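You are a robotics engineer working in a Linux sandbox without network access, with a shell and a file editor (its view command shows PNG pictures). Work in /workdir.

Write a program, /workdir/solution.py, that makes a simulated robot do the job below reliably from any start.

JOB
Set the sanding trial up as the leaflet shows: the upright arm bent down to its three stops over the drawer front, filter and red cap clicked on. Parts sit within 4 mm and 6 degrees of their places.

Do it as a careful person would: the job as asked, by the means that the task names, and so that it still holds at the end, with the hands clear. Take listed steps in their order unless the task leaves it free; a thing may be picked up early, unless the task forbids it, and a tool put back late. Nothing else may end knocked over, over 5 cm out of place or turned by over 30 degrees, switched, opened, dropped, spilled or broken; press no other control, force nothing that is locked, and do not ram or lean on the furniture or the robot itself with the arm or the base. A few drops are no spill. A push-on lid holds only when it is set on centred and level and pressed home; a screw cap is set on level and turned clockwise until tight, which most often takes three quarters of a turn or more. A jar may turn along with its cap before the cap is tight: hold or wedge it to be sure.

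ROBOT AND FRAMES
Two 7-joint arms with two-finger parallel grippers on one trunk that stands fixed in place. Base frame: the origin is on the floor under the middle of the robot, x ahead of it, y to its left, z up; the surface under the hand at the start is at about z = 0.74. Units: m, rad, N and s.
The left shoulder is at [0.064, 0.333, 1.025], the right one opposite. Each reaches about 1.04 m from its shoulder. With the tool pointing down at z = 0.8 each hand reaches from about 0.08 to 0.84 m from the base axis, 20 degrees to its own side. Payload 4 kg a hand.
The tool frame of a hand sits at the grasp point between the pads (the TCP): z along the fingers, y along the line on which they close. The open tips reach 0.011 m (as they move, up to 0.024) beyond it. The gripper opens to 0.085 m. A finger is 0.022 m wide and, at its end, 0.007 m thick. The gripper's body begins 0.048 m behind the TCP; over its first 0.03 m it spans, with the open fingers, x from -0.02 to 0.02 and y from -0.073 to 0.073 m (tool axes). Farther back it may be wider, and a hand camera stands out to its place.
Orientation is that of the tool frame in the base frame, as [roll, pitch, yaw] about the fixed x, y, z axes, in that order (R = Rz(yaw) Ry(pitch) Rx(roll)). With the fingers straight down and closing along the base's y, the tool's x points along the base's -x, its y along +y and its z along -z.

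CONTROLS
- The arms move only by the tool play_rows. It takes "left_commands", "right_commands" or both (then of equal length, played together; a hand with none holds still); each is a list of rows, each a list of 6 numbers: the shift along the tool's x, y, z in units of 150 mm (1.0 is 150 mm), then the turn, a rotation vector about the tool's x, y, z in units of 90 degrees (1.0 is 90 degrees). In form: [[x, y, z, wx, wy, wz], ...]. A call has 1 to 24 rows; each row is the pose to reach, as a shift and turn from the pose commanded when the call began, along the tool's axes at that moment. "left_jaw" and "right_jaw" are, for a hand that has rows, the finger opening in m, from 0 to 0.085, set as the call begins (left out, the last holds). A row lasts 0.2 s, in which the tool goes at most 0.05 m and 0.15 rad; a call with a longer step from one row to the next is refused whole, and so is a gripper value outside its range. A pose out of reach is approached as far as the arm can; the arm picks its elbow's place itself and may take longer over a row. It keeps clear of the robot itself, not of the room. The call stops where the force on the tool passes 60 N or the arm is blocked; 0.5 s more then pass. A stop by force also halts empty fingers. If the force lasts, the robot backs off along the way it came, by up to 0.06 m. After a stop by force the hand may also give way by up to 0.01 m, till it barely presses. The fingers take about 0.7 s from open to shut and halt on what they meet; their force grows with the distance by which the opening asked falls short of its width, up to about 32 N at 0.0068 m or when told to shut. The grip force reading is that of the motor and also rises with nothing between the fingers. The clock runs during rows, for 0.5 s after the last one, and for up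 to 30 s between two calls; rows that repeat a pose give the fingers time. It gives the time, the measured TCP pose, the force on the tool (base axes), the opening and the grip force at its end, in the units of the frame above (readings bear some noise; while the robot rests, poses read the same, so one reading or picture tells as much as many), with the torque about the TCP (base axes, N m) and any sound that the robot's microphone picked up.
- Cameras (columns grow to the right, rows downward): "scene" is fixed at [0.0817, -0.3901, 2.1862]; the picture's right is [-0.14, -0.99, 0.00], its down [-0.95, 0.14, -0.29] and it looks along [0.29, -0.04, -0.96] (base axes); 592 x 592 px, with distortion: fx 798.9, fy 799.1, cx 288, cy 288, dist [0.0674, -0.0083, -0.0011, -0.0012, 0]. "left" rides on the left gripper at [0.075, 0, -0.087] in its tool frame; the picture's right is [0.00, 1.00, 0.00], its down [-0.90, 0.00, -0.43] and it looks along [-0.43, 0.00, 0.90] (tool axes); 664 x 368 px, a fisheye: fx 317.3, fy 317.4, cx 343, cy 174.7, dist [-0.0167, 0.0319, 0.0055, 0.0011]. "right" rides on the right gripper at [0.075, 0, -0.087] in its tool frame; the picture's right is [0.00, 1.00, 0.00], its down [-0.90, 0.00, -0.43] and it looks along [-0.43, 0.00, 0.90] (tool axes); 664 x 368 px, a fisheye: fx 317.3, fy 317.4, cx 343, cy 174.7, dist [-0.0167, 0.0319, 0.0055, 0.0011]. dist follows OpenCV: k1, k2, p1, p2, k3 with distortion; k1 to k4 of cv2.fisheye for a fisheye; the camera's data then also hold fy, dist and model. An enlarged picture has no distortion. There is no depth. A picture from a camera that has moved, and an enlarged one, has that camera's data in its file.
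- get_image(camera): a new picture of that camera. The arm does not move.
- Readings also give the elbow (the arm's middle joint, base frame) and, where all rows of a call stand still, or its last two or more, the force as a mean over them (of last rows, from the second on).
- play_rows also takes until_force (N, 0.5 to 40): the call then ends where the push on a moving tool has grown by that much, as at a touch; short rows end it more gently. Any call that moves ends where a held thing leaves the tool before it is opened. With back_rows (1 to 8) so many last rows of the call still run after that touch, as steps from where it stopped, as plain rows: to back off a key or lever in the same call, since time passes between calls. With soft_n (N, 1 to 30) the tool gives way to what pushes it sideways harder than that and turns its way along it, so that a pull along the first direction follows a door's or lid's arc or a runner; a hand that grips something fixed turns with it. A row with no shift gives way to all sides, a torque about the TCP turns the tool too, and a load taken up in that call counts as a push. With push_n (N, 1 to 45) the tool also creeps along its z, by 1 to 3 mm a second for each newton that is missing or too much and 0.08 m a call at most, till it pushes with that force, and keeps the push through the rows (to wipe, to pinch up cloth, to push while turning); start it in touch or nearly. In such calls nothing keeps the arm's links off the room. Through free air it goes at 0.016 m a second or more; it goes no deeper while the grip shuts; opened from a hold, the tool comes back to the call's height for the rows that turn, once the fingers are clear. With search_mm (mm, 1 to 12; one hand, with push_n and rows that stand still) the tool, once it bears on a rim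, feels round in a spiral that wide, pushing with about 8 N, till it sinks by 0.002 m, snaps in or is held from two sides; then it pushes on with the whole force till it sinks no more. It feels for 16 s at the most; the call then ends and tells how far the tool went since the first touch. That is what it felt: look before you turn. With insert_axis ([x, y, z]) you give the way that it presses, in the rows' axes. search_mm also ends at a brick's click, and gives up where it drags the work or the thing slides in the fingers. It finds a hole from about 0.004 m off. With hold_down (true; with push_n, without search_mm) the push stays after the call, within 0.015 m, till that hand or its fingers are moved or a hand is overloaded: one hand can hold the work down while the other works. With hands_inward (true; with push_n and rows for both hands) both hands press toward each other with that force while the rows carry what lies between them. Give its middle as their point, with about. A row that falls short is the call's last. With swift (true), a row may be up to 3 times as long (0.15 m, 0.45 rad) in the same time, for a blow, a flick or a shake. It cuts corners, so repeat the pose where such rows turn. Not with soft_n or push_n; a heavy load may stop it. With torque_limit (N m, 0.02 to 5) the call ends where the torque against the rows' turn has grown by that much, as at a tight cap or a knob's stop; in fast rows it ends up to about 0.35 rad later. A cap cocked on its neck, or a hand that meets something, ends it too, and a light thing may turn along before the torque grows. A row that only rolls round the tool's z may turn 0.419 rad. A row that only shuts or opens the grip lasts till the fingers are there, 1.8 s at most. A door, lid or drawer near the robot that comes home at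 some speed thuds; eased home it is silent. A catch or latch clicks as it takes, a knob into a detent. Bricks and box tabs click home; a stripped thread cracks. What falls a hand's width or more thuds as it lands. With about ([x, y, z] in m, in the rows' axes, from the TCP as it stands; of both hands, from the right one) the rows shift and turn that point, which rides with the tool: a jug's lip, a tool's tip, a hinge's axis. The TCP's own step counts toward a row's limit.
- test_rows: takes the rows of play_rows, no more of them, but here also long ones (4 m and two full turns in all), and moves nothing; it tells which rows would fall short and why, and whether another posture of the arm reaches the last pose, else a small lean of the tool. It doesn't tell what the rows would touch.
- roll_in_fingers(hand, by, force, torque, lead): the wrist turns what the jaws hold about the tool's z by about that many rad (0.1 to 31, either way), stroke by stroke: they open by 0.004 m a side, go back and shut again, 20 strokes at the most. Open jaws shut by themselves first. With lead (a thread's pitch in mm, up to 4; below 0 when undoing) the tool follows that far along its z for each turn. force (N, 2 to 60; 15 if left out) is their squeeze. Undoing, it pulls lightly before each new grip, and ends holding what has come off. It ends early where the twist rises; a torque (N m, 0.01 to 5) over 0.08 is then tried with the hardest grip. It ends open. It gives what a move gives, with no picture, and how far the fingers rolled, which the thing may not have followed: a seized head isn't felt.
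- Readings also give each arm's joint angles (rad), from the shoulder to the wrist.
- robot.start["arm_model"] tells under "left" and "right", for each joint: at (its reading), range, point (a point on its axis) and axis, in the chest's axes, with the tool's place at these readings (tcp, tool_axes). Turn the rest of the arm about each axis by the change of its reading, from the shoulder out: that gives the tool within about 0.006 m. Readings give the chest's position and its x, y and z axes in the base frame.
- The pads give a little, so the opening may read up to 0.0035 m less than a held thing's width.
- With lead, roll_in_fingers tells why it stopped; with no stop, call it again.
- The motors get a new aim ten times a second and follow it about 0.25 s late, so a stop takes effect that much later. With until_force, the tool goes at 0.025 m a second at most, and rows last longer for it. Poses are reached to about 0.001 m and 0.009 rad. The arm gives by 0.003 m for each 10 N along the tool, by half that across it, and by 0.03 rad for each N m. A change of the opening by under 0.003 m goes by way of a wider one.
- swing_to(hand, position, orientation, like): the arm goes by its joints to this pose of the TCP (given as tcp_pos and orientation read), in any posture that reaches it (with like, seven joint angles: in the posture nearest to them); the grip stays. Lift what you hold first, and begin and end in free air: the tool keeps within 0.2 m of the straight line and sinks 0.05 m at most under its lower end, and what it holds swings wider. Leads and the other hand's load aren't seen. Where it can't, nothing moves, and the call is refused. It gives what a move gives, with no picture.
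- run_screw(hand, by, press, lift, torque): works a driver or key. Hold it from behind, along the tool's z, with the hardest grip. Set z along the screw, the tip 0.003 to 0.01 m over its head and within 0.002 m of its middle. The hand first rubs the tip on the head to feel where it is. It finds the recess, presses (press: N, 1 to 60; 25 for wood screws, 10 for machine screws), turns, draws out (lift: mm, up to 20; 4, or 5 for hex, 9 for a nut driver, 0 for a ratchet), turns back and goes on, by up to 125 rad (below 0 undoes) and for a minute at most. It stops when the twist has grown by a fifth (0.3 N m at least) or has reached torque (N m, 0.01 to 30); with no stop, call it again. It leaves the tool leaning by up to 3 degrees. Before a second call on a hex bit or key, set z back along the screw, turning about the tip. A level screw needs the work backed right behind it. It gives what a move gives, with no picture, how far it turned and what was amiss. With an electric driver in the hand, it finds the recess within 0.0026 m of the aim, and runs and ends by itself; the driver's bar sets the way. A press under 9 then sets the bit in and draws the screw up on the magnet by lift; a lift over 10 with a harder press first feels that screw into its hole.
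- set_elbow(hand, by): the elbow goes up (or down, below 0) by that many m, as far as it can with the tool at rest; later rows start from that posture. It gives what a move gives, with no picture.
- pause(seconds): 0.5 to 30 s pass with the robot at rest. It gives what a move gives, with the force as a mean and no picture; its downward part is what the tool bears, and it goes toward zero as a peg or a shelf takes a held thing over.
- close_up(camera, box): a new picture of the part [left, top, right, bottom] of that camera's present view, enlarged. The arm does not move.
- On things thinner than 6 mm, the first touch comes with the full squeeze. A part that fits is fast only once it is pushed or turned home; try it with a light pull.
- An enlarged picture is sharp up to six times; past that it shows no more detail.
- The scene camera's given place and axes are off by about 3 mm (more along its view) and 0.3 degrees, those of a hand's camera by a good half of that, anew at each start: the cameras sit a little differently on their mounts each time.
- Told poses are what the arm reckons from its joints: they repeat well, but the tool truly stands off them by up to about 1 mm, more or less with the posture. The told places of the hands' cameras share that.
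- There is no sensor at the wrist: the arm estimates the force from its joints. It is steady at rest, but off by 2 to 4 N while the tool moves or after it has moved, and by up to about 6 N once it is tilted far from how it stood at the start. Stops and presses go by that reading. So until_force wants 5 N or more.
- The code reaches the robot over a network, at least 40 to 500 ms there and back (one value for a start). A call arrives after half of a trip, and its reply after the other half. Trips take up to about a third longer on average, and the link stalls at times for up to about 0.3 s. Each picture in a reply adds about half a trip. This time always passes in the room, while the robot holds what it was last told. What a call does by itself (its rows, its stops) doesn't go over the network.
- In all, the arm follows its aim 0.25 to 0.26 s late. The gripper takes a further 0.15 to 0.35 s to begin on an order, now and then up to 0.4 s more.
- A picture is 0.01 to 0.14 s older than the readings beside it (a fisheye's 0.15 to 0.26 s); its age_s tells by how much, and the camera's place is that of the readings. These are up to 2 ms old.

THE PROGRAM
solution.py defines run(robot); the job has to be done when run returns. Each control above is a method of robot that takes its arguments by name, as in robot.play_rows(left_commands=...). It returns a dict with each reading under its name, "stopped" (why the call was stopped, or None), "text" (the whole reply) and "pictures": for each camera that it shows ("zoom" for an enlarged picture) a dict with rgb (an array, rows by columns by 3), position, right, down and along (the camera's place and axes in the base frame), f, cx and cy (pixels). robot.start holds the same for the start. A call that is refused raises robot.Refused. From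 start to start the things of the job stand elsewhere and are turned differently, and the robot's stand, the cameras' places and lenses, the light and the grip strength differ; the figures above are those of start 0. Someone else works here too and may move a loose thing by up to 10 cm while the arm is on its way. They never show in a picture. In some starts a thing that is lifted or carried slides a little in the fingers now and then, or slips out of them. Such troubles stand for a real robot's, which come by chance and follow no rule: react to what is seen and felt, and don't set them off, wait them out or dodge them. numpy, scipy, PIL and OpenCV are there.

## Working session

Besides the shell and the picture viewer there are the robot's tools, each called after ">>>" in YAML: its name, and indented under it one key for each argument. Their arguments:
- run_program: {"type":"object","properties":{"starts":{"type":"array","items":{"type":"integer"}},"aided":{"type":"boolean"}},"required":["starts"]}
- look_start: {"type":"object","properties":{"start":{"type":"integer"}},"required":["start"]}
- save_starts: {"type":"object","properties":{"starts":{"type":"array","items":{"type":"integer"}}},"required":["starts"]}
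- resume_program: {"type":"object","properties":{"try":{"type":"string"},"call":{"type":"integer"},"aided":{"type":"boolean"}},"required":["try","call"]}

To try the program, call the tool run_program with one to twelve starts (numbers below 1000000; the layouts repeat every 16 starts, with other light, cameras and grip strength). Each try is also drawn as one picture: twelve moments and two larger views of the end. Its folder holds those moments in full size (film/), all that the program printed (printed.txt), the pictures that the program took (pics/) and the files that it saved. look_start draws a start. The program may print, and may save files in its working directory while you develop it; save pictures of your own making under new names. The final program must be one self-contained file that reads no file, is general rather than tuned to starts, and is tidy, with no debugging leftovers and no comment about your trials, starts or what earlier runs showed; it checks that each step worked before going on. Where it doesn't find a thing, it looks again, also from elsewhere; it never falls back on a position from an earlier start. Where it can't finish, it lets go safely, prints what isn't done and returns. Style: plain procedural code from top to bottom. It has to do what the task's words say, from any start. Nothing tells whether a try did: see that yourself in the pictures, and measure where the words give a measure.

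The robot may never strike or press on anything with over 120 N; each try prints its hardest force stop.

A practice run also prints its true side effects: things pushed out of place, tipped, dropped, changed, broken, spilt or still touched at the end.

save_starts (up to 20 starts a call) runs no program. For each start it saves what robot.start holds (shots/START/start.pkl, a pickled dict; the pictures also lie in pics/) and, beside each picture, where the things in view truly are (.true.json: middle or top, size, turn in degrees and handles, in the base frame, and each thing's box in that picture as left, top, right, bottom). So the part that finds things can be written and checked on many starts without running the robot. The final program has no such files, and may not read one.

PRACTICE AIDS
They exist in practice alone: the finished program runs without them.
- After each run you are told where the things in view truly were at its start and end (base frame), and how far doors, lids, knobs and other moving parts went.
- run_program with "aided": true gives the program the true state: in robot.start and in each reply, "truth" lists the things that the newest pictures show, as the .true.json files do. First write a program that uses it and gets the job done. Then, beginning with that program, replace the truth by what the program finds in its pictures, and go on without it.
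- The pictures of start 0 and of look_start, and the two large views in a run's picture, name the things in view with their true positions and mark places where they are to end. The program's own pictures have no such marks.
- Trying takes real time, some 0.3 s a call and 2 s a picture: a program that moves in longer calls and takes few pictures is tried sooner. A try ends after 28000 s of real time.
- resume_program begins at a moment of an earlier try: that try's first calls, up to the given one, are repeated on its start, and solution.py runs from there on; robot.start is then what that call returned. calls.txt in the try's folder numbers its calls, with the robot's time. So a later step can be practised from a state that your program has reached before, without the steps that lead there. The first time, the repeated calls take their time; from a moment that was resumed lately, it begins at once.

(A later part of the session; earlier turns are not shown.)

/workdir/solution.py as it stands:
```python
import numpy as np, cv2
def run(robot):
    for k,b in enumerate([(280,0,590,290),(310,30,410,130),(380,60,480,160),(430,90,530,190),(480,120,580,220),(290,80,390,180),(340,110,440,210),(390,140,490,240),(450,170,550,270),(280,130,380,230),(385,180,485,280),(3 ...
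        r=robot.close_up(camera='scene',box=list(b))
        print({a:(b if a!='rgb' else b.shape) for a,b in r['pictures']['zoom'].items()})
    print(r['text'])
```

>>> run_program:
  starts: [7]

```text
start 7: the program ran to its end; ended at 1 s after 13 calls; force stops 0; side effects: none; picture: runs/003_start7/film.png
truly, at the start (base frame, m): bench dog middle [0.478, -0.683, 0.754], turned -33.0 degrees; bench dog middle [0.35, -0.402, 0.754], turned -96.0 degrees; bench dog middle [0.221, -0.664, 0.754], turned 57.0 degrees; bench dog middle [0.489, -0.76, 0.754], turned 161.0 degrees; back fence middle [0.776, -0.231, 0.754], turned -25.0 degrees; primed drawer front middle [0.647, -0.315, 0.761], turned -45.0 degrees; ring weight middle [0.235, -0.516, 0.746], turned 69.0 degrees; ring weight middle [0.297, -0.429, 0.746], turned 21.0 degrees; keeper cap middle [0.404, -0.711, 0.761], turned -135.0 degrees; dust filter middle [0.432, -0.668, 0.777], turned -135.0 degrees; forearm link middle [0.45, -0.594, 1.015], turned to -0.0 degrees (shut 0.0, open 90.0); sander head middle [0.386, -0.534, 1.117], turned to -0.0 degrees (shut 0.0, open 70.0); door rail middle [0.344, -0.879, 0.749], turned -45.0 degrees; upper arm link middle [0.423, -0.568, 0.874], turned to -0.0 degrees (shut 0.0, open 20.0); door rail middle [0.398, -0.825, 0.749], turned -45.0 degrees; plain stile middle [0.319, -0.961, 0.749], turned -45.0 degrees
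truly, at the end (base frame, m): bench dog middle [0.478, -0.683, 0.754], turned -33.0 degrees; bench dog middle [0.35, -0.402, 0.754], turned -96.0 degrees; bench dog middle [0.221, -0.664, 0.754], turned 57.0 degrees; bench dog middle [0.489, -0.76, 0.754], turned 161.0 degrees; back fence middle [0.776, -0.231, 0.754], turned -25.0 degrees; primed drawer front middle [0.647, -0.315, 0.761], turned -45.0 degrees; ring weight middle [0.235, -0.516, 0.746], turned 69.0 degrees; ring weight middle [0.297, -0.429, 0.746], turned 21.0 degrees; keeper cap middle [0.404, -0.711, 0.761], turned -135.0 degrees; dust filter middle [0.432, -0.668, 0.777], turned -135.0 degrees; forearm link middle [0.45, -0.594, 1.015], turned to -0.0 degrees (shut 0.0, open 90.0); sander head middle [0.386, -0.534, 1.117], turned to -0.0 degrees (shut 0.0, open 70.0); door rail middle [0.344, -0.879, 0.749], turned -45.0 degrees; upper arm link middle [0.423, -0.568, 0.874], turned to -0.0 degrees (shut 0.0, open 20.0); door rail middle [0.398, -0.825, 0.749], turned -45.0 degrees; plain stile middle [0.319, -0.961, 0.749], turned -45.0 degrees
truly, parts that move: forearm link turns from 0 (shut) to 90 (open) degrees: -0 at the start, -0 to -0 on the way, -0 at the end; sander head turns from 0 (shut) to 70 (open) degrees: -0 at the start, -0 to -0 on the way, -0 at the end; upper arm link turns from 0 (shut) to 20 (open) degrees: -0 at the start, -0 to -0 on the way, -0 at the end
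.2736, -0.0256, -0.9615]), 'f': 3733.3, 'cx': -839.8, 'cy': 1170.1, 'age_s': 0.024, 'rgb': (592, 592, 3)}
{'position': array([ 0.2442, -0.3806,  1.8469]), 'right': array([-0.0932, -0.9956,  0.    ]), 'down': array([-0.9573,  0.0896, -0.2748]), 'along': array([ 0.2736, -0.0256, -0.9615]), 'f': 3730.2, 'cx': -1131.3, 'cy': 991.2, 'age_s': 0.032, 'rgb': (592, 592, 3)}
{'position': array([ 0.2442, -0.3806,  1.8469]), 'right': array([-0.0932, -0.9956,  0.    ]), 'down': array([-0.9573,  0.0896, -0.2748]), 'along': array([ 0.2736, -0.0256, -0.9615]), 'f': 3714.8, 'cx': -12.3, 'cy': 1228.6, 'age_s': 0.022, 'rgb': (592, 592, 3)}
{'position': array([ 0.2442, -0.3806,  1.8469]), 'right': array([-0.0932, -0.9956,  0.    ]), 'down': array([-0.9573,  0.0896, -0.2748]), 'along': array([ 0.2736, -0.0256, -0.9615]), 'f': 3714.8, 'cx': -307.8, 'cy': 1051.7, 'age_s': 0.023, 'rgb': (592, 592, 3)}
{'position': array([ 0.2442, -0.3806,  1.8469]), 'right': array([-0.0932, -0.9956,  0.    ]), 'down': array([-0.9573,  0.0896, -0.2748]), 'along': array([ 0.2736, -0.0256, -0.9615]), 'f': 3717.9, 'cx': -603.1, 'cy': 875.0, 'age_s': 0.033, 'rgb': (592, 592, 3)}
{'position': array([ 0.2442, -0.3806,  1.8469]), 'right': array([-0.0932, -0.9956,  0.    ]), 'down': array([-0.9573,  0.0896, -0.2748]), 'along': array([ 0.2736, -0.0256, -0.9615]), 'f': 3720.9, 'cx': -955.6, 'cy': 697.1, 'age_s': 0.033, 'rgb': (592, 592, 3)}
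{'position': array([ 0.2442, -0.3806,  1.8469]), 'right': array([-0.0932, -0.9956,  0.    ]), 'down': array([-0.9573,  0.0896, -0.2748]), 'along': array([ 0.2736, -0.0256, -0.9615]), 'f': 3705.6, 'cx': 47.2, 'cy': 933.2, 'age_s': 0.044, 'rgb': (592, 592, 3)}
{'position': array([ 0.2442, -0.3806,  1.8469]), 'right': array([-0.0932, -0.9956,  0.    ]), 'down': array([-0.9573,  0.0896, -0.2748]), 'along': array([ 0.2736, -0.0256, -0.9615]), 'f': 3711.7, 'cx': -573.0, 'cy': 638.7, 'age_s': 0.044, 'rgb': (592, 592, 3)}
{'position': array([ 0.2442, -0.3806,  1.8469]), 'right': array([-0.0932, -0.9956,  0.    ]), 'down': array([-0.9573,  0.0896, -0.2748]), 'along': array([ 0.2736, -0.0256, -0.9615]), 'f': 2471.1, 'cx': -242.9, 'cy': 189.3, 'age_s': 0.045, 'rgb': (592, 592, 3)}
{'position': array([ 0.2442, -0.3806,  1.8469]), 'right': array([-0.0932, -0.9956,  0.    ]), 'down': array([-0.9573,  0.0896, -0.2748]), 'along': array([ 0.2736, -0.0256, -0.9615]), 'f': 1764.9, 'cx': 219.9, 'cy': 220.1, 'age_s': 0.022, 'rgb': (592, 592, 3)}
2.82 times; it has an f, cx and cy of its own
```

```bash
cd /workdir; ls runs/003_start7 runs/003_start7/pics; python3 -c "
import cv2,numpy as np,glob
fs=sorted(glob.glob('runs/003_start7/pics/*zoom*.png'))
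print(fs)
ims=[cv2.imread(f) for f in fs]
cv2.imwrite('my/l1.png',np.vstack([np.hstack(ims[1:3]),np.hstack(ims[3:5])]))
cv2.imwrite('my/l2.png',np.vstack([np.hstack(ims[5:7]),np.hstack(ims[7:9])]))
cv2.imwrite('my/l3.png',np.vstack([np.hstack(ims[9:11]),np.hstack(ims[11:13])]))
"
```

```text
runs/003_start7:
calls.txt
film
film.png
pics
printed.txt
solution.py

runs/003_start7/pics:
000_left.json
000_left.png
000_right.json
000_right.png
000_scene.json
000_scene.png
001_zoom.json
001_zoom.png
002_zoom.json
002_zoom.png
003_zoom.json
003_zoom.png
004_zoom.json
004_zoom.png
005_zoom.json
005_zoom.png
006_zoom.json
006_zoom.png
007_zoom.json
007_zoom.png
008_zoom.json
008_zoom.png
009_zoom.json
009_zoom.png
010_zoom.json
010_zoom.png
011_zoom.json
011_zoom.png
012_zoom.json
012_zoom.png
013_zoom.json
013_zoom.png
['runs/003_start7/pics/001_zoom.png', 'runs/003_start7/pics/002_zoom.png', 'runs/003_start7/pics/003_zoom.png', 'runs/003_start7/pics/004_zoom.png', 'runs/003_start7/pics/005_zoom.png', 'runs/003_start7/pics/006_zoom.png', 'runs/003_start7/pics/007_zoom.png', 'runs/003_start7/pics/008_zoom.png', 'runs/003_start7/pics/009_zoom.png', 'runs/003_start7/pics/010_zoom.png', 'runs/003_start7/pics/011_zoom.png', 'runs/003_start7/pics/012_zoom.png', 'runs/003_start7/pics/013_zoom.png']
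```

View /workdir/my/l1.png

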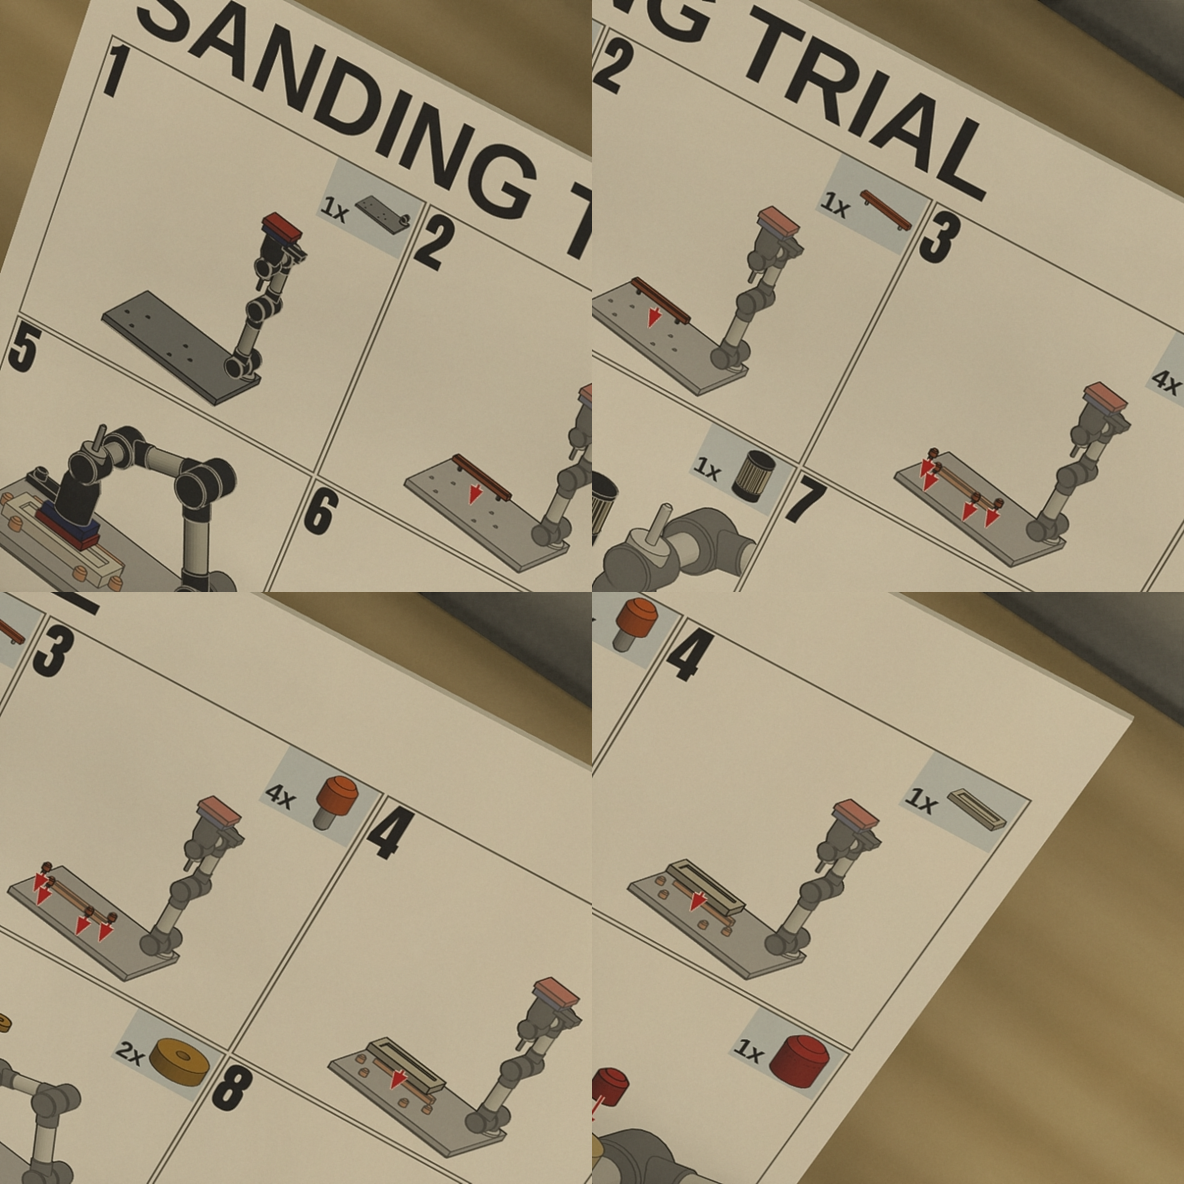

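View /workdir/my/l2.png

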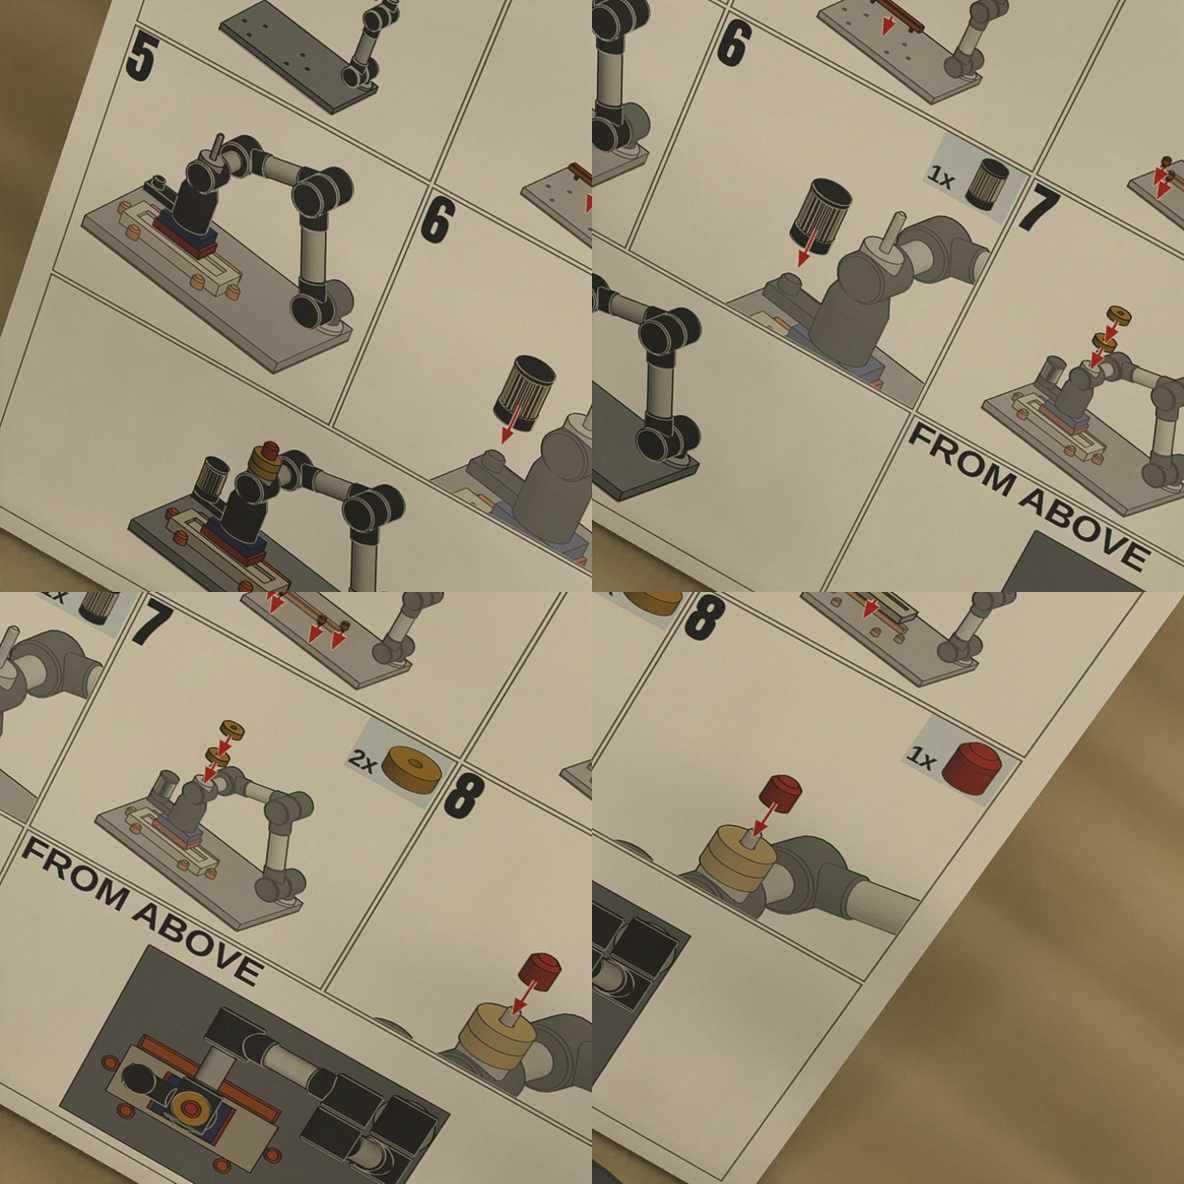

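View /workdir/my/l3.png

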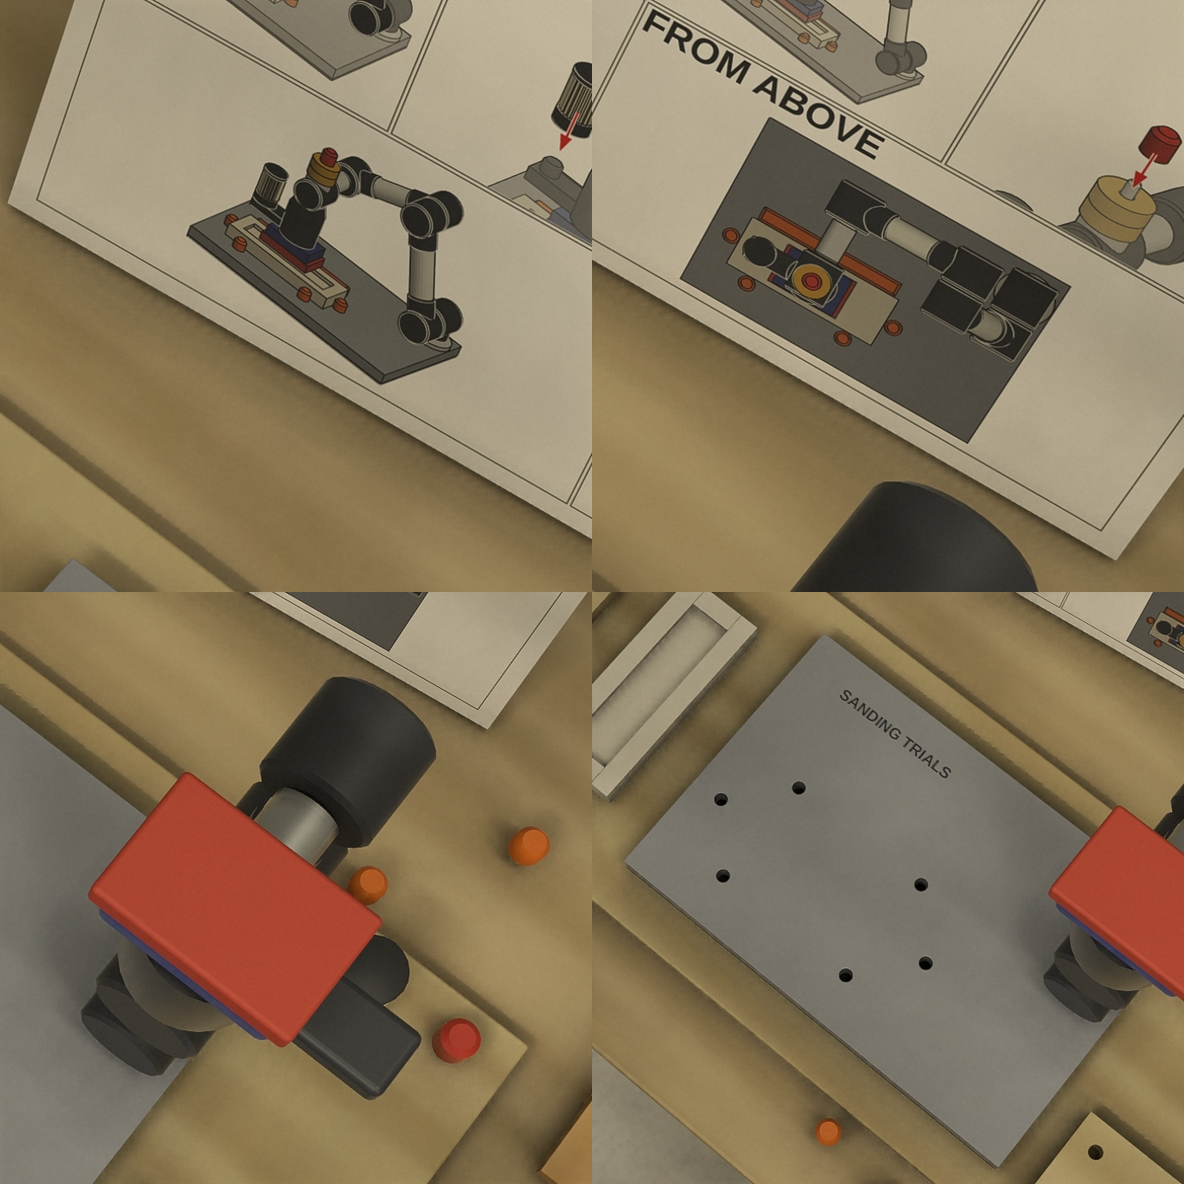

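```bash
cd /workdir; cat > my/tab.py <<'E'
import json,numpy as np,pickle
def load(i):
    th={}
    for c in ['scene','right','left']:
        for t in json.load(open(f'shots/{i}/pics/000_{c}.true.json'))['things']:
            k=(t['name'],tuple(t['centre']))
            if k not in th: th[k]=t
    return list(th.values())
def bedframe(th):
    t=[t for t in th if t['name'] in('upper arm link','forearm link','sander head')][0]
    ax=np.array(t['axis']); y=np.arctan2(-ax[1],-ax[0])-np.pi/2
    y=np.radians(np.round(np.degrees(y)))
    R=np.array([[np.cos(y),-np.sin(y),0],[np.sin(y),np.cos(y),0],[0,0,1]])
    o=np.array(t['pivot'])-R@np.array([0.122,-0.03,0]); o[2]=0
    return R,o,np.degrees(y)
if __name__=='__main__':
  for i in range(5,16):
    th=load(i)
    R,o,y=bedframe(th)
    print('start',i,'bed',o.round(3),y,[ (t['centre'],t['yaw']) for t in th if t['name']=='trial bed'])
    for t in sorted(th,key=lambda t:t['name']):
        if t['name'] in('trial bed','trial arm kit board') or 'pivot' in t: continue
        p=R.T@(np.array(t['centre'])-o)
        print('   ',t['name'][:12],p.round(3),'yaw',round((t['yaw']-y+180)%360-180),'tilt',t['tilt'],t['foot_top_z'], t['size'] if t['name'] in ('leaflet','door rail') and i<9 else '')
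E
python3 my/tab.py
```

```text
start 5 bed [0.38 0.02 0.  ] -90.0 []
    back fence [-0.395  0.038  0.748] yaw -92 tilt 90 [0.74, 0.756] 
    bench dog [ 0.304 -0.038  0.754] yaw -103 tilt 0 [0.74, 0.768] 
    bench dog [0.218 0.024 0.766] yaw 135 tilt 0 [0.752, 0.78] 
    bench dog [0.234 0.206 0.754] yaw -165 tilt 0 [0.74, 0.768] 
    bench dog [ 0.277 -0.126  0.754] yaw 12 tilt 0 [0.74, 0.768] 
    door rail [0.322 0.185 0.749] yaw 90 tilt 0 [0.74, 0.758] [0.2, 0.046, 0.018]
    door rail [0.398 0.185 0.749] yaw 90 tilt 0 [0.74, 0.758] [0.2, 0.046, 0.018]
    dust filter [0.187 0.098 0.777] yaw 0 tilt 0 [0.752, 0.802] 
    keeper cap [0.255 0.11  0.761] yaw 146 tilt 0 [0.752, 0.77] 
    leaflet [-0.118  0.268  0.873] yaw 7 tilt 0 [0.74, 1.005] [0.42, 0.193, 0.265]
    primed drawe [-0.215  0.     0.761] yaw 90 tilt 0 [0.752, 0.77] 
    ring weight [0.163 0.202 0.746] yaw 123 tilt 0 [0.74, 0.752] 
    ring weight [0.342 0.038 0.746] yaw -123 tilt 0 [0.74, 0.752] 
start 6 bed [ 0.565 -0.538  0.   ] -135.0 [([0.566, -0.538, 0.788], -135.0)]
    back fence [-0.352  0.016  0.754] yaw 117 tilt 0 [0.74, 0.768] 
    bench dog [ 0.154 -0.13   0.766] yaw 72 tilt 0 [0.752, 0.78] 
    bench dog [-0.024 -0.152  0.754] yaw 3 tilt 0 [0.74, 0.768] 
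    bench dog [ 0.297 -0.028  0.754] yaw 149 tilt 0 [0.74, 0.768] 
    bench dog [0.327 0.053 0.754] yaw -20 tilt 0 [0.74, 0.768] 
    dust filter [0.186 0.098 0.777] yaw 0 tilt 0 [0.752, 0.802] 
    keeper cap [0.237 0.107 0.761] yaw 0 tilt 0 [0.752, 0.77] 
    primed drawe [-0.234  0.046  0.761] yaw 95 tilt 0 [0.752, 0.77] 
    ring weight [ 0.208 -0.173  0.746] yaw -22 tilt 0 [0.74, 0.752] 
    ring weight [ 0.365 -0.014  0.746] yaw 168 tilt 0 [0.74, 0.752] 
start 7 bed [ 0.494 -0.467  0.   ] -135.0 []
    back fence [-0.366  0.032  0.754] yaw 110 tilt 0 [0.74, 0.768] 
    bench dog [0.164 0.141 0.754] yaw 102 tilt 0 [0.74, 0.768] 
    bench dog [ 0.056 -0.148  0.754] yaw 39 tilt 0 [0.74, 0.768] 
    bench dog [ 0.333 -0.054  0.754] yaw -168 tilt 0 [0.74, 0.768] 
    bench dog [0.211 0.203 0.754] yaw -64 tilt 0 [0.74, 0.768] 
    door rail [0.398 0.185 0.749] yaw 90 tilt 0 [0.74, 0.758] [0.2, 0.046, 0.018]
    door rail [0.321 0.185 0.749] yaw 90 tilt 0 [0.74, 0.758] [0.2, 0.046, 0.018]
    dust filter [0.186 0.098 0.777] yaw 0 tilt 0 [0.752, 0.802] 
    keeper cap [0.237 0.109 0.761] yaw 0 tilt 0 [0.752, 0.77] 
    plain stile [0.473 0.225 0.749] yaw 90 tilt 0 [0.74, 0.758] 
    primed drawe [-0.215  0.     0.761] yaw 90 tilt 0 [0.752, 0.77] 
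    ring weight [ 0.218 -0.149  0.746] yaw -156 tilt 0 [0.74, 0.752] 
    ring weight [ 0.113 -0.166  0.746] yaw 156 tilt 0 [0.74, 0.752] 
start 8 bed [0.48 0.02 0.  ] -90.0 [([0.48, 0.02, 0.788], -90.0)]
    back fence [-0.364  0.065  0.754] yaw 103 tilt 180 [0.74, 0.768] 
    bench dog [ 0.142 -0.165  0.754] yaw 136 tilt 0 [0.74, 0.768] 
    bench dog [ 0.317 -0.14   0.754] yaw 177 tilt 0 [0.74, 0.768] 
    bench dog [-0.059  0.135  0.754] yaw -74 tilt 0 [0.74, 0.768] 
    bench dog [ 0.316 -0.019  0.754] yaw 164 tilt 0 [0.74, 0.768] 
    dust filter [0.187 0.098 0.777] yaw 0 tilt 0 [0.752, 0.802] 
    keeper cap [0.249 0.1   0.761] yaw 26 tilt 0 [0.752, 0.77] 
    leaflet [-0.11   0.295  0.873] yaw 6 tilt 0 [0.74, 1.005] [0.42, 0.193, 0.265]
    primed drawe [-0.215  0.     0.761] yaw 90 tilt 0 [0.752, 0.77] 
    ring weight [0.326 0.033 0.746] yaw -3 tilt 0 [0.74, 0.752] 
    ring weight [ 0.269 -0.151  0.746] yaw 116 tilt 0 [0.74, 0.752] 
start 9 bed [0.43 0.57 0.  ] -90.0 [([0.43, 0.57, 0.788], -90.0)]
    back fence [-0.291 -0.102  0.763] yaw 111 tilt 11 [0.736, 0.789] 
    bench dog [0.094 0.216 0.748] yaw 1 tilt 90 [0.738, 0.757] 
    bench dog [0.235 0.194 0.754] yaw 58 tilt 0 [0.74, 0.768] 
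    bench dog [ 0.306 -0.161  0.754] yaw 42 tilt 0 [0.74, 0.768] 
    bench dog [0.219 0.051 0.766] yaw -18 tilt 0 [0.752, 0.78] 
    drilled hing [0.55  0.225 0.749] yaw 90 tilt 0 [0.74, 0.758] 
    dust filter [0.187 0.098 0.777] yaw 0 tilt 0 [0.752, 0.802] 
    keeper cap [0.244 0.096 0.761] yaw -144 tilt 0 [0.752, 0.77] 
    primed drawe [-0.215  0.     0.761] yaw 90 tilt 0 [0.752, 0.77] 
    ring weight [ 0.365 -0.002  0.746] yaw 46 tilt 0 [0.74, 0.752] 
    ring weight [0.284 0.025 0.746] yaw -105 tilt 0 [0.74, 0.752] 
start 10 bed [ 0.43 -0.03  0.  ] -90.0 [([0.43, -0.03, 0.788], -90.0)]
    back fence [-0.376 -0.098  0.748] yaw 106 tilt 90 [0.74, 0.756] 
    bench dog [ 0.297 -0.158  0.754] yaw 158 tilt 0 [0.74, 0.768] 
    bench dog [0.184 0.159 0.754] yaw 146 tilt 0 [0.74, 0.768] 
    bench dog [0.135 0.138 0.754] yaw -95 tilt 0 [0.74, 0.768] 
    bench dog [ 0.107 -0.143  0.754] yaw 49 tilt 0 [0.74, 0.768] 
    door rail [0.322 0.185 0.749] yaw 90 tilt 0 [0.74, 0.758] 
    door rail [0.398 0.185 0.749] yaw 90 tilt 0 [0.74, 0.758] 
    dust filter [0.187 0.098 0.777] yaw 0 tilt 0 [0.752, 0.802] 
    keeper cap [0.28  0.101 0.749] yaw 102 tilt 89 [0.736, 0.761] 
    primed drawe [-0.215  0.     0.761] yaw 90 tilt 0 [0.752, 0.77] 
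    ring weight [ 0.173 -0.161  0.746] yaw -31 tilt 0 [0.74, 0.752] 
    ring weight [0.369 0.023 0.746] yaw -114 tilt 0 [0.74, 0.752] 
start 11 bed [ 0.43 -0.03  0.  ] -90.0 [([0.43, -0.03, 0.788], -90.0)]
    back fence [-0.341 -0.005  0.754] yaw -114 tilt 0 [0.74, 0.768] 
    bench dog [0.231 0.162 0.754] yaw -78 tilt 0 [0.74, 0.768] 
    bench dog [0.332 0.023 0.754] yaw -137 tilt 0 [0.74, 0.768] 
    bench dog [ 0.297 -0.005  0.754] yaw 66 tilt 0 [0.74, 0.768] 
    bench dog [-0.057 -0.134  0.754] yaw -103 tilt 0 [0.74, 0.768] 
    door rail [0.322 0.185 0.749] yaw 90 tilt 0 [0.74, 0.758] 
    dust filter [0.186 0.112 0.777] yaw 87 tilt 0 [0.752, 0.802] 
    keeper cap [0.237 0.108 0.761] yaw 0 tilt 0 [0.752, 0.77] 
    primed drawe [-0.215  0.     0.761] yaw 90 tilt 0 [0.752, 0.77] 
    ring weight [0.244 0.032 0.758] yaw -166 tilt 0 [0.752, 0.764] 
    ring weight [ 0.156 -0.163  0.746] yaw -74 tilt 0 [0.74, 0.752] 
start 12 bed [0.48 0.02 0.  ] -90.0 []
    back fence [-0.361 -0.068  0.754] yaw -66 tilt 0 [0.74, 0.768] 
    bench dog [0.344 0.075 0.754] yaw 157 tilt 0 [0.74, 0.768] 
    bench dog [ 0.157 -0.165  0.754] yaw -178 tilt 0 [0.74, 0.768] 
    bench dog [ 0.144 -0.128  0.766] yaw 137 tilt 0 [0.752, 0.78] 
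    bench dog [ 0.226 -0.142  0.751] yaw -122 tilt 112 [0.738, 0.765] 
    door rail [0.398 0.185 0.749] yaw 90 tilt 0 [0.74, 0.758] 
    door rail [0.333 0.187 0.749] yaw 88 tilt 0 [0.74, 0.758] 
    dust filter [0.187 0.098 0.777] yaw 0 tilt 0 [0.752, 0.802] 
    keeper cap [0.237 0.108 0.761] yaw 0 tilt 0 [0.752, 0.77] 
    plain stile [0.474 0.225 0.749] yaw 90 tilt 0 [0.74, 0.758] 
    primed drawe [-0.215  0.     0.761] yaw 90 tilt 0 [0.752, 0.77] 
    ring weight [0.204 0.17  0.746] yaw -20 tilt 0 [0.74, 0.752] 
    ring weight [ 0.329 -0.023  0.746] yaw -7 tilt 0 [0.74, 0.752] 
start 13 bed [0.38 0.02 0.  ] -90.0 [([0.38, 0.02, 0.788], -90.0)]
    back fence [-0.29   0.     0.767] yaw 90 tilt 0 [0.753, 0.781] 
    bench dog [0.083 0.126 0.766] yaw 85 tilt 0 [0.752, 0.78] 
    bench dog [0.232 0.069 0.766] yaw 173 tilt 0 [0.752, 0.78] 
    bench dog [ 0.164 -0.149  0.754] yaw 89 tilt 0 [0.74, 0.768] 
    bench dog [0.28  0.083 0.748] yaw 75 tilt 90 [0.739, 0.757] 
    door rail [0.316 0.16  0.749] yaw 94 tilt 0 [0.74, 0.758] 
    door rail [0.398 0.185 0.749] yaw 90 tilt 0 [0.74, 0.758] 
    dust filter [0.187 0.098 0.777] yaw 0 tilt 0 [0.752, 0.802] 
    keeper cap [0.249 0.102 0.761] yaw -180 tilt 0 [0.752, 0.77] 
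    primed drawe [-0.215  0.     0.761] yaw 90 tilt 0 [0.752, 0.77] 
    ring weight [ 0.043 -0.17   0.746] yaw 127 tilt 0 [0.74, 0.752] 
    ring weight [ 0.304 -0.049  0.746] yaw 127 tilt 0 [0.74, 0.752] 
start 14 bed [ 0.53  -0.432  0.   ] -135.0 [([0.53, -0.431, 0.788], -135.0)]
    back fence [-0.37   0.044  0.754] yaw 59 tilt 135 [0.738, 0.769] 
    bench dog [0.021 0.164 0.752] yaw -95 tilt 119 [0.737, 0.768] 
    bench dog [ 0.27  -0.039  0.754] yaw 18 tilt 0 [0.74, 0.768] 
    bench dog [0.294 0.07  0.754] yaw -4 tilt 0 [0.74, 0.768] 
    bench dog [0.322 0.013 0.754] yaw -131 tilt 0 [0.74, 0.768] 
    dust filter [0.187 0.097 0.777] yaw 0 tilt 0 [0.752, 0.802] 
    keeper cap [0.255 0.126 0.761] yaw -150 tilt 0 [0.752, 0.77] 
    primed drawe [-0.215 -0.001  0.761] yaw 90 tilt 0 [0.752, 0.77] 
    ring weight [ 0.159 -0.159  0.746] yaw 74 tilt 0 [0.74, 0.752] 
    ring weight [0.245 0.017 0.758] yaw -9 tilt 0 [0.752, 0.764] 
start 15 bed [0.48 0.02 0.  ] -90.0 [([0.48, 0.02, 0.788], -90.0)]
    back fence [-0.273 -0.108  0.76 ] yaw -175 tilt 8 [0.737, 0.783] 
    bench dog [0.277 0.125 0.748] yaw -154 tilt 90 [0.738, 0.757] 
    bench dog [0.313 0.005 0.754] yaw -19 tilt 0 [0.74, 0.768] 
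    bench dog [0.173 0.145 0.754] yaw -110 tilt 0 [0.74, 0.768] 
    bench dog [ 0.058 -0.172  0.754] yaw 106 tilt 0 [0.74, 0.768] 
    dust filter [0.187 0.098 0.777] yaw 0 tilt 0 [0.752, 0.802] 
    keeper cap [0.23  0.091 0.761] yaw 146 tilt 0 [0.752, 0.77] 
    leaflet [-0.097  0.297  0.873] yaw 13 tilt 0 [0.74, 1.005] 
    primed drawe [-0.215  0.     0.761] yaw 90 tilt 0 [0.752, 0.77] 
    ring weight [0.179 0.231 0.746] yaw -145 tilt 0 [0.74, 0.752] 
    ring weight [ 0.307 -0.073  0.746] yaw 82 tilt 0 [0.74, 0.752] 
```

View /workdir/runs/003_start7/film.png

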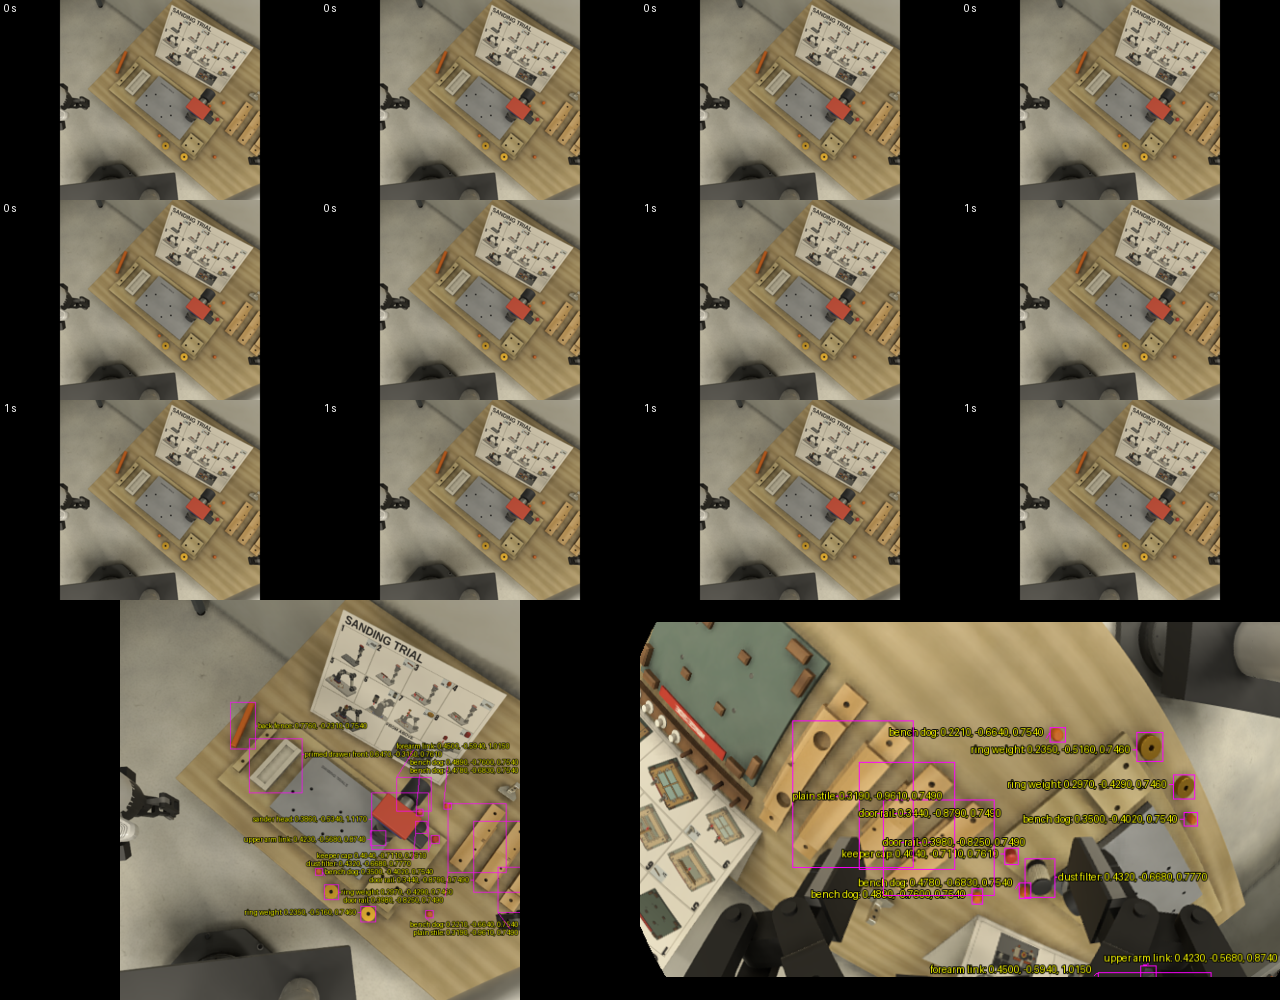

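```bash
cd /workdir
mkdir -p src; cat > src/base0.py <<'E'
import time, pickle
import numpy as np, cv2
from scipy.spatial.transform import Rotation as Rot
def pose(r,h):
    return np.array(r[h+'_tcp_pos']),Rot.from_euler('xyz',r[h+'_orientation']).as_matrix()
def down(yaw,pitch=0.0):
    # camera side (tool x) toward yaw; pitch>0 camera up
    x=np.array([np.cos(yaw),np.sin(yaw),0]);z=np.array([0,0,-1.]);R=np.c_[x,np.cross(z,x),z]
    return R@Rot.from_rotvec([0,pitch,0]).as_matrix()
class S: pass
def move(robot,h,p,R=None,step=0.045,turn=0.14,**k):
    for _ in range(5):
        p0,R0=pose(S.r,h)
        if R is None: R=R0
        d=R0.T@(np.array(p)-p0); w=Rot.from_matrix(R0.T@R).as_rotvec()
        n=max(1,int(np.ceil(max(np.linalg.norm(d)/step,np.linalg.norm(w)/turn))))
        rows=[list(np.r_[d*i/n/0.15,w*i/n/(np.pi/2)]) for i in range(1,min(n,24)+1)]
        t=time.time()
        S.r=robot.play_rows(**{h+'_commands':rows},**k)
        p1,R1=pose(S.r,h)
        print('move',h,np.round(p,4),'err',(1000*(p1-p)).round(1),np.degrees(Rot.from_matrix(R1.T@R).magnitude()).round(2),S.r['stopped'],list(S.r['pictures']),'t',round(time.time()-t,2),'clk',S.r['clock'],'F',S.r[h+'_force'],'q',S.r[h+'_joint angles'])
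        if n<=24 or S.r['stopped']: break
    return S.r
def project(c,P):
    P=np.atleast_2d(P)-c['position']
    X=np.c_[P@c['right'],P@c['down'],P@c['along']]
    m=c.get('model'); fy=c.get('fy',c['f'])
    if m=='fisheye':
        r=np.hypot(X[:,0],X[:,1])+1e-12; t=np.arctan2(r,X[:,2]); k=c['dist']
        td=t*(1+k[0]*t**2+k[1]*t**4+k[2]*t**6+k[3]*t**8); x,y=X[:,0]/r*td,X[:,1]/r*td
    else:
        x,y=X[:,0]/X[:,2],X[:,1]/X[:,2]
        if m=='radial':
            k=c['dist'];r2=x*x+y*y;g=1+k[0]*r2+k[1]*r2**2+k[4]*r2**3
            x,y=x*g+2*k[2]*x*y+k[3]*(r2+2*x*x),y*g+k[2]*(r2+2*y*y)+2*k[3]*x*y
    return np.c_[c['f']*x+c['cx'],fy*y+c['cy']]
def zoom(robot,cam,P,half):
    c=robot.get_image(camera=cam)['pictures'][cam] if isinstance(cam,str) and cam not in S.r['pictures'] else S.r['pictures'][cam]
    u=project(c,P)[0]
    H,W=c['rgb'].shape[:2]; a=W/H
    t=time.time()
    b=[float(u[0]-half*a),float(u[1]-half),float(u[0]+half*a),float(u[1]+half)]
    try:
        r=robot.close_up(camera=cam,box=b)
    except robot.Refused as e:
        print('refused',b,e); return
    z=r['pictures']['zoom']
    print('zoom',cam,np.round(b),z['rgb'].shape,z['f'],z['cx'],z['cy'],z['along'],c['along'],round(time.time()-t,2))
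    return z
def bed_true(st):
    t=[t for t in st if t['name'] in('upper arm link','forearm link','sander head')][0]
    ax=np.array(t['axis']); y=np.arctan2(-ax[1],-ax[0])-np.pi/2
    y=np.radians(np.round(np.degrees(y)))
    R=np.array([[np.cos(y),-np.sin(y),0],[np.sin(y),np.cos(y),0],[0,0,1]])
    o=np.array(t['pivot'])-R@np.array([0.122,-0.03,0]); o[2]=0
    return R,o,y
E
cat src/base0.py > solution.py; cat >> solution.py <<'E'
def run(robot):
    S.r=robot.start
    print(type(S.r['truth']), str(S.r['truth'])[:600])
    for h in('left','right'):
        p,R=pose(S.r,h); move(robot,h,[p[0],p[1],1.25])
    print(S.r['text']); print(S.r.keys())
    move(robot,'right',[0.35,-0.5,1.25])
    B=np.array([[0,1,0],[-1,0,0],[0,0,1.]]); o=np.array([0.48,0.02,0]); W=lambda *p:B@np.array(p)+o
    move(robot,'left',W(-0.1,-0.05,1.25))
    move(robot,'left',W(-0.1,-0.05,0.95))
    zoom(robot,'left',W(-0.05,-0.03,0.767),100)
    zoom(robot,'left',W(-0.1,0.01,0.767),30)
    zoom(robot,'left',W(-0.215,0,0.767),60)
    zoom(robot,'left',W(-0.29,0,0.767),60)
    zoom(robot,'left',W(-0.364,0.065,0.755),60)
    zoom(robot,'left',W(-0.059,0.135,0.755),30)
    t=time.time()
    try:
        r=robot.test_rows(left_commands=[[0,0,0,0,0.8,0]]); print(r['text'],time.time()-t)
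        r=robot.test_rows(left_commands=[[0,0,0,0,0,1.9],[0,0,0,0,0,3.5]]); print(r['text'],r.keys())
    except robot.Refused as e: print(e)
    # look at the model arm from the side
    move(robot,'left',W(-0.12,0.0,1.0),down(-np.pi/2,np.radians(60)))
    zoom(robot,'left',W(0.122,0,1.08),90)
    zoom(robot,'left',W(0.122,0,0.86),90)
    t=time.time(); r=robot.pause(seconds=0.5); print(time.time()-t, r['text'])
E
```

```text
(no output)
```

>>> run_program:
  starts: [8]
  aided: true

```text
start 8: the program ran to its end; ended at 29 s after 25 calls; force stops 0; side effects: none; picture: runs/004_start8/film.png
truly, at the start (base frame, m): bench dog middle [0.315, -0.122, 0.754], turned 46.0 degrees; bench dog middle [0.34, -0.297, 0.754], turned 87.0 degrees; bench dog middle [0.615, 0.079, 0.754], turned -164.0 degrees; bench dog middle [0.461, -0.296, 0.754], turned 74.0 degrees; back fence middle [0.545, 0.384, 0.754], turned 13.0 degrees; primed drawer front middle [0.48, 0.235, 0.761], turned 0.0 degrees; ring weight middle [0.513, -0.306, 0.746], turned -93.0 degrees; ring weight middle [0.329, -0.249, 0.746], turned 26.0 degrees; keeper cap middle [0.58, -0.229, 0.761], turned -64.0 degrees; dust filter middle [0.578, -0.167, 0.777], turned -90.0 degrees; forearm link middle [0.539, -0.102, 1.015], turned to -0.0 degrees (shut 0.0, open 90.0); sander head middle [0.451, -0.104, 1.117], turned to -0.0 degrees (shut 0.0, open 70.0); upper arm link middle [0.501, -0.102, 0.874], turned to -0.0 degrees (shut 0.0, open 20.0); trial bed middle [0.48, 0.02, 0.788], turned -90.0 degrees; trial arm kit board middle [0.48, 0.045, 0.753], turned -90.0 degrees; leaflet middle [0.775, 0.13, 0.873], turned -84.0 degrees
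truly, at the end (base frame, m): bench dog middle [0.315, -0.122, 0.754], turned 46.0 degrees; bench dog middle [0.34, -0.297, 0.754], turned 87.0 degrees; bench dog middle [0.615, 0.079, 0.754], turned -164.0 degrees; bench dog middle [0.461, -0.296, 0.754], turned 74.0 degrees; back fence middle [0.545, 0.384, 0.754], turned 13.0 degrees; primed drawer front middle [0.48, 0.235, 0.761], turned 0.0 degrees; ring weight middle [0.513, -0.306, 0.746], turned -93.0 degrees; ring weight middle [0.329, -0.249, 0.746], turned 26.0 degrees; keeper cap middle [0.58, -0.229, 0.761], turned -64.0 degrees; dust filter middle [0.578, -0.167, 0.777], turned -90.0 degrees; forearm link middle [0.539, -0.102, 1.015], turned to -0.0 degrees (shut 0.0, open 90.0); trial bed middle [0.48, 0.02, 0.788], turned -90.0 degrees; trial arm kit board middle [0.48, 0.045, 0.753], turned -90.0 degrees; sander head middle [0.451, -0.104, 1.117], turned to -0.0 degrees (shut 0.0, open 70.0); upper arm link middle [0.501, -0.102, 0.874], turned to -0.0 degrees (shut 0.0, open 20.0); leaflet middle [0.775, 0.13, 0.873], turned -84.0 degrees
truly, parts that move: forearm link turns from 0 (shut) to 90 (open) degrees: -0 at the start, -0 to -0 on the way, -0 at the end; sander head turns from 0 (shut) to 70 (open) degrees: -0 at the start, -0 to -0 on the way, -0 at the end; upper arm link turns from 0 (shut) to 20 (open) degrees: -0 at the start, -0 to -0 on the way, -0 at the end
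.421, 1.712, 0.187, 1.061, 2.443]
zoom left [107.  42. 468. 242.] (664, 664, 3) 464.3 456.8 398.9 [ 0.4319  0.001  -0.902 ] [ 0.4312  0.0013 -0.9023] 1.66
zoom left [289. 151. 397. 211.] (664, 664, 3) 1915.2 332.7 293.7 [ 0.4316  0.0011 -0.9021] [ 0.4318  0.001  -0.9021] 1.42
zoom left [351. 112. 568. 232.] (664, 664, 3) 786.8 -20.2 341.2 [ 0.4317  0.0011 -0.9021] [ 0.4316  0.0011 -0.9021] 1.49
zoom left [414. 112. 631. 232.] (664, 664, 3) 634.6 -144.8 339.7 [ 0.4317  0.0011 -0.9021] [ 0.4317  0.0011 -0.9021] 1.55
zoom left [444. 155. 661. 275.] (664, 664, 3) 537.7 -177.9 224.2 [ 0.4317  0.0011 -0.9021] [ 0.4317  0.0011 -0.9021] 1.53
zoom left [254. 239. 363. 299.] (664, 664, 3) 1797.1 545.8 -237.8 [ 0.4317  0.0011 -0.9021] [ 0.4317  0.0011 -0.9021] 1.52
left hand would fall short: row 1 (row 1: joint 6 at its end (1 is at the shoulder); short by 0.002 m and 0.332 rad; no clear posture reaches the last pose from here; it does with the tool turned by [-0.052, -0.192, 0.175] rad about the base axes) 0.557797908782959
left hand would fall short: row 1, 2 (row 1: joint 6, 7 at its end (1 is at the shoulder); short by 0.002 m and 1.344 rad; another posture of the arm reaches the last pose) dict_keys(['stopped', 'text', 'left hand would fall short', 'truth', 'pictures'])
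move left [0.48 0.14 1.  ] err [0.4 0.4 0.6] 0.26 None [] t 2.3 clk 25.1 F [-1.8, -0.2, 2.1] q [-0.461, 0.578, -0.393, 1.855, -0.948, 1.141, 2.279]
refused [181.09284783382813, -191.23427348724186, 505.8754565294803, -11.234273487241865] -191.23427348724186 is not a number from 0 to 368
zoom left [182.   8. 506. 188.] (664, 664, 3) 529.1 329.1 489.3 [ 0.0037 -0.5691 -0.8223] [ 0.0036 -0.5692 -0.8222] 1.81
1.1064081192016602 clock: 28.5
left_tcp_pos: [0.4807, 0.1406, 1.0004]
left_orientation: [-3.134, -1.051, -1.578]
left_force: [-2.8, -0.4, 2.8]
left_mean force: [-2.76, -0.41, 2.89]
left_moment: [0.45, -0.15, 0.26]
left_opening: 0.0852
left_finger_force: 0.1
left_joint angles: [-0.461, 0.578, -0.393, 1.854, -0.946, 1.141, 2.281]
left_elbow: [0.262, 0.4359, 1.3789]
right_tcp_pos: [0.3661, -0.4692, 1.2502]
right_orientation: [3.141, 0.005, 3.142]
right_force: [0.4, -0.4, -1.2]
right_mean force: [0.38, -0.4, -1.23]
right_moment: [0.06, 0.08, 0.14]
right_opening: 0.0852
right_finger_force: 0.1
right_joint angles: [-1.325, 0.429, -1.642, 1.063, 0.49, 2.053, 3.061]
right_elbow: [0.0901, -0.4969, 1.41]
chest position: [-0.0, -0.0, 1.0248]
chest axes: [[1.0, 0.0, 0.0], [0.0, 1.0, 0.0], [0.0, 0.0, 1.0]]
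```

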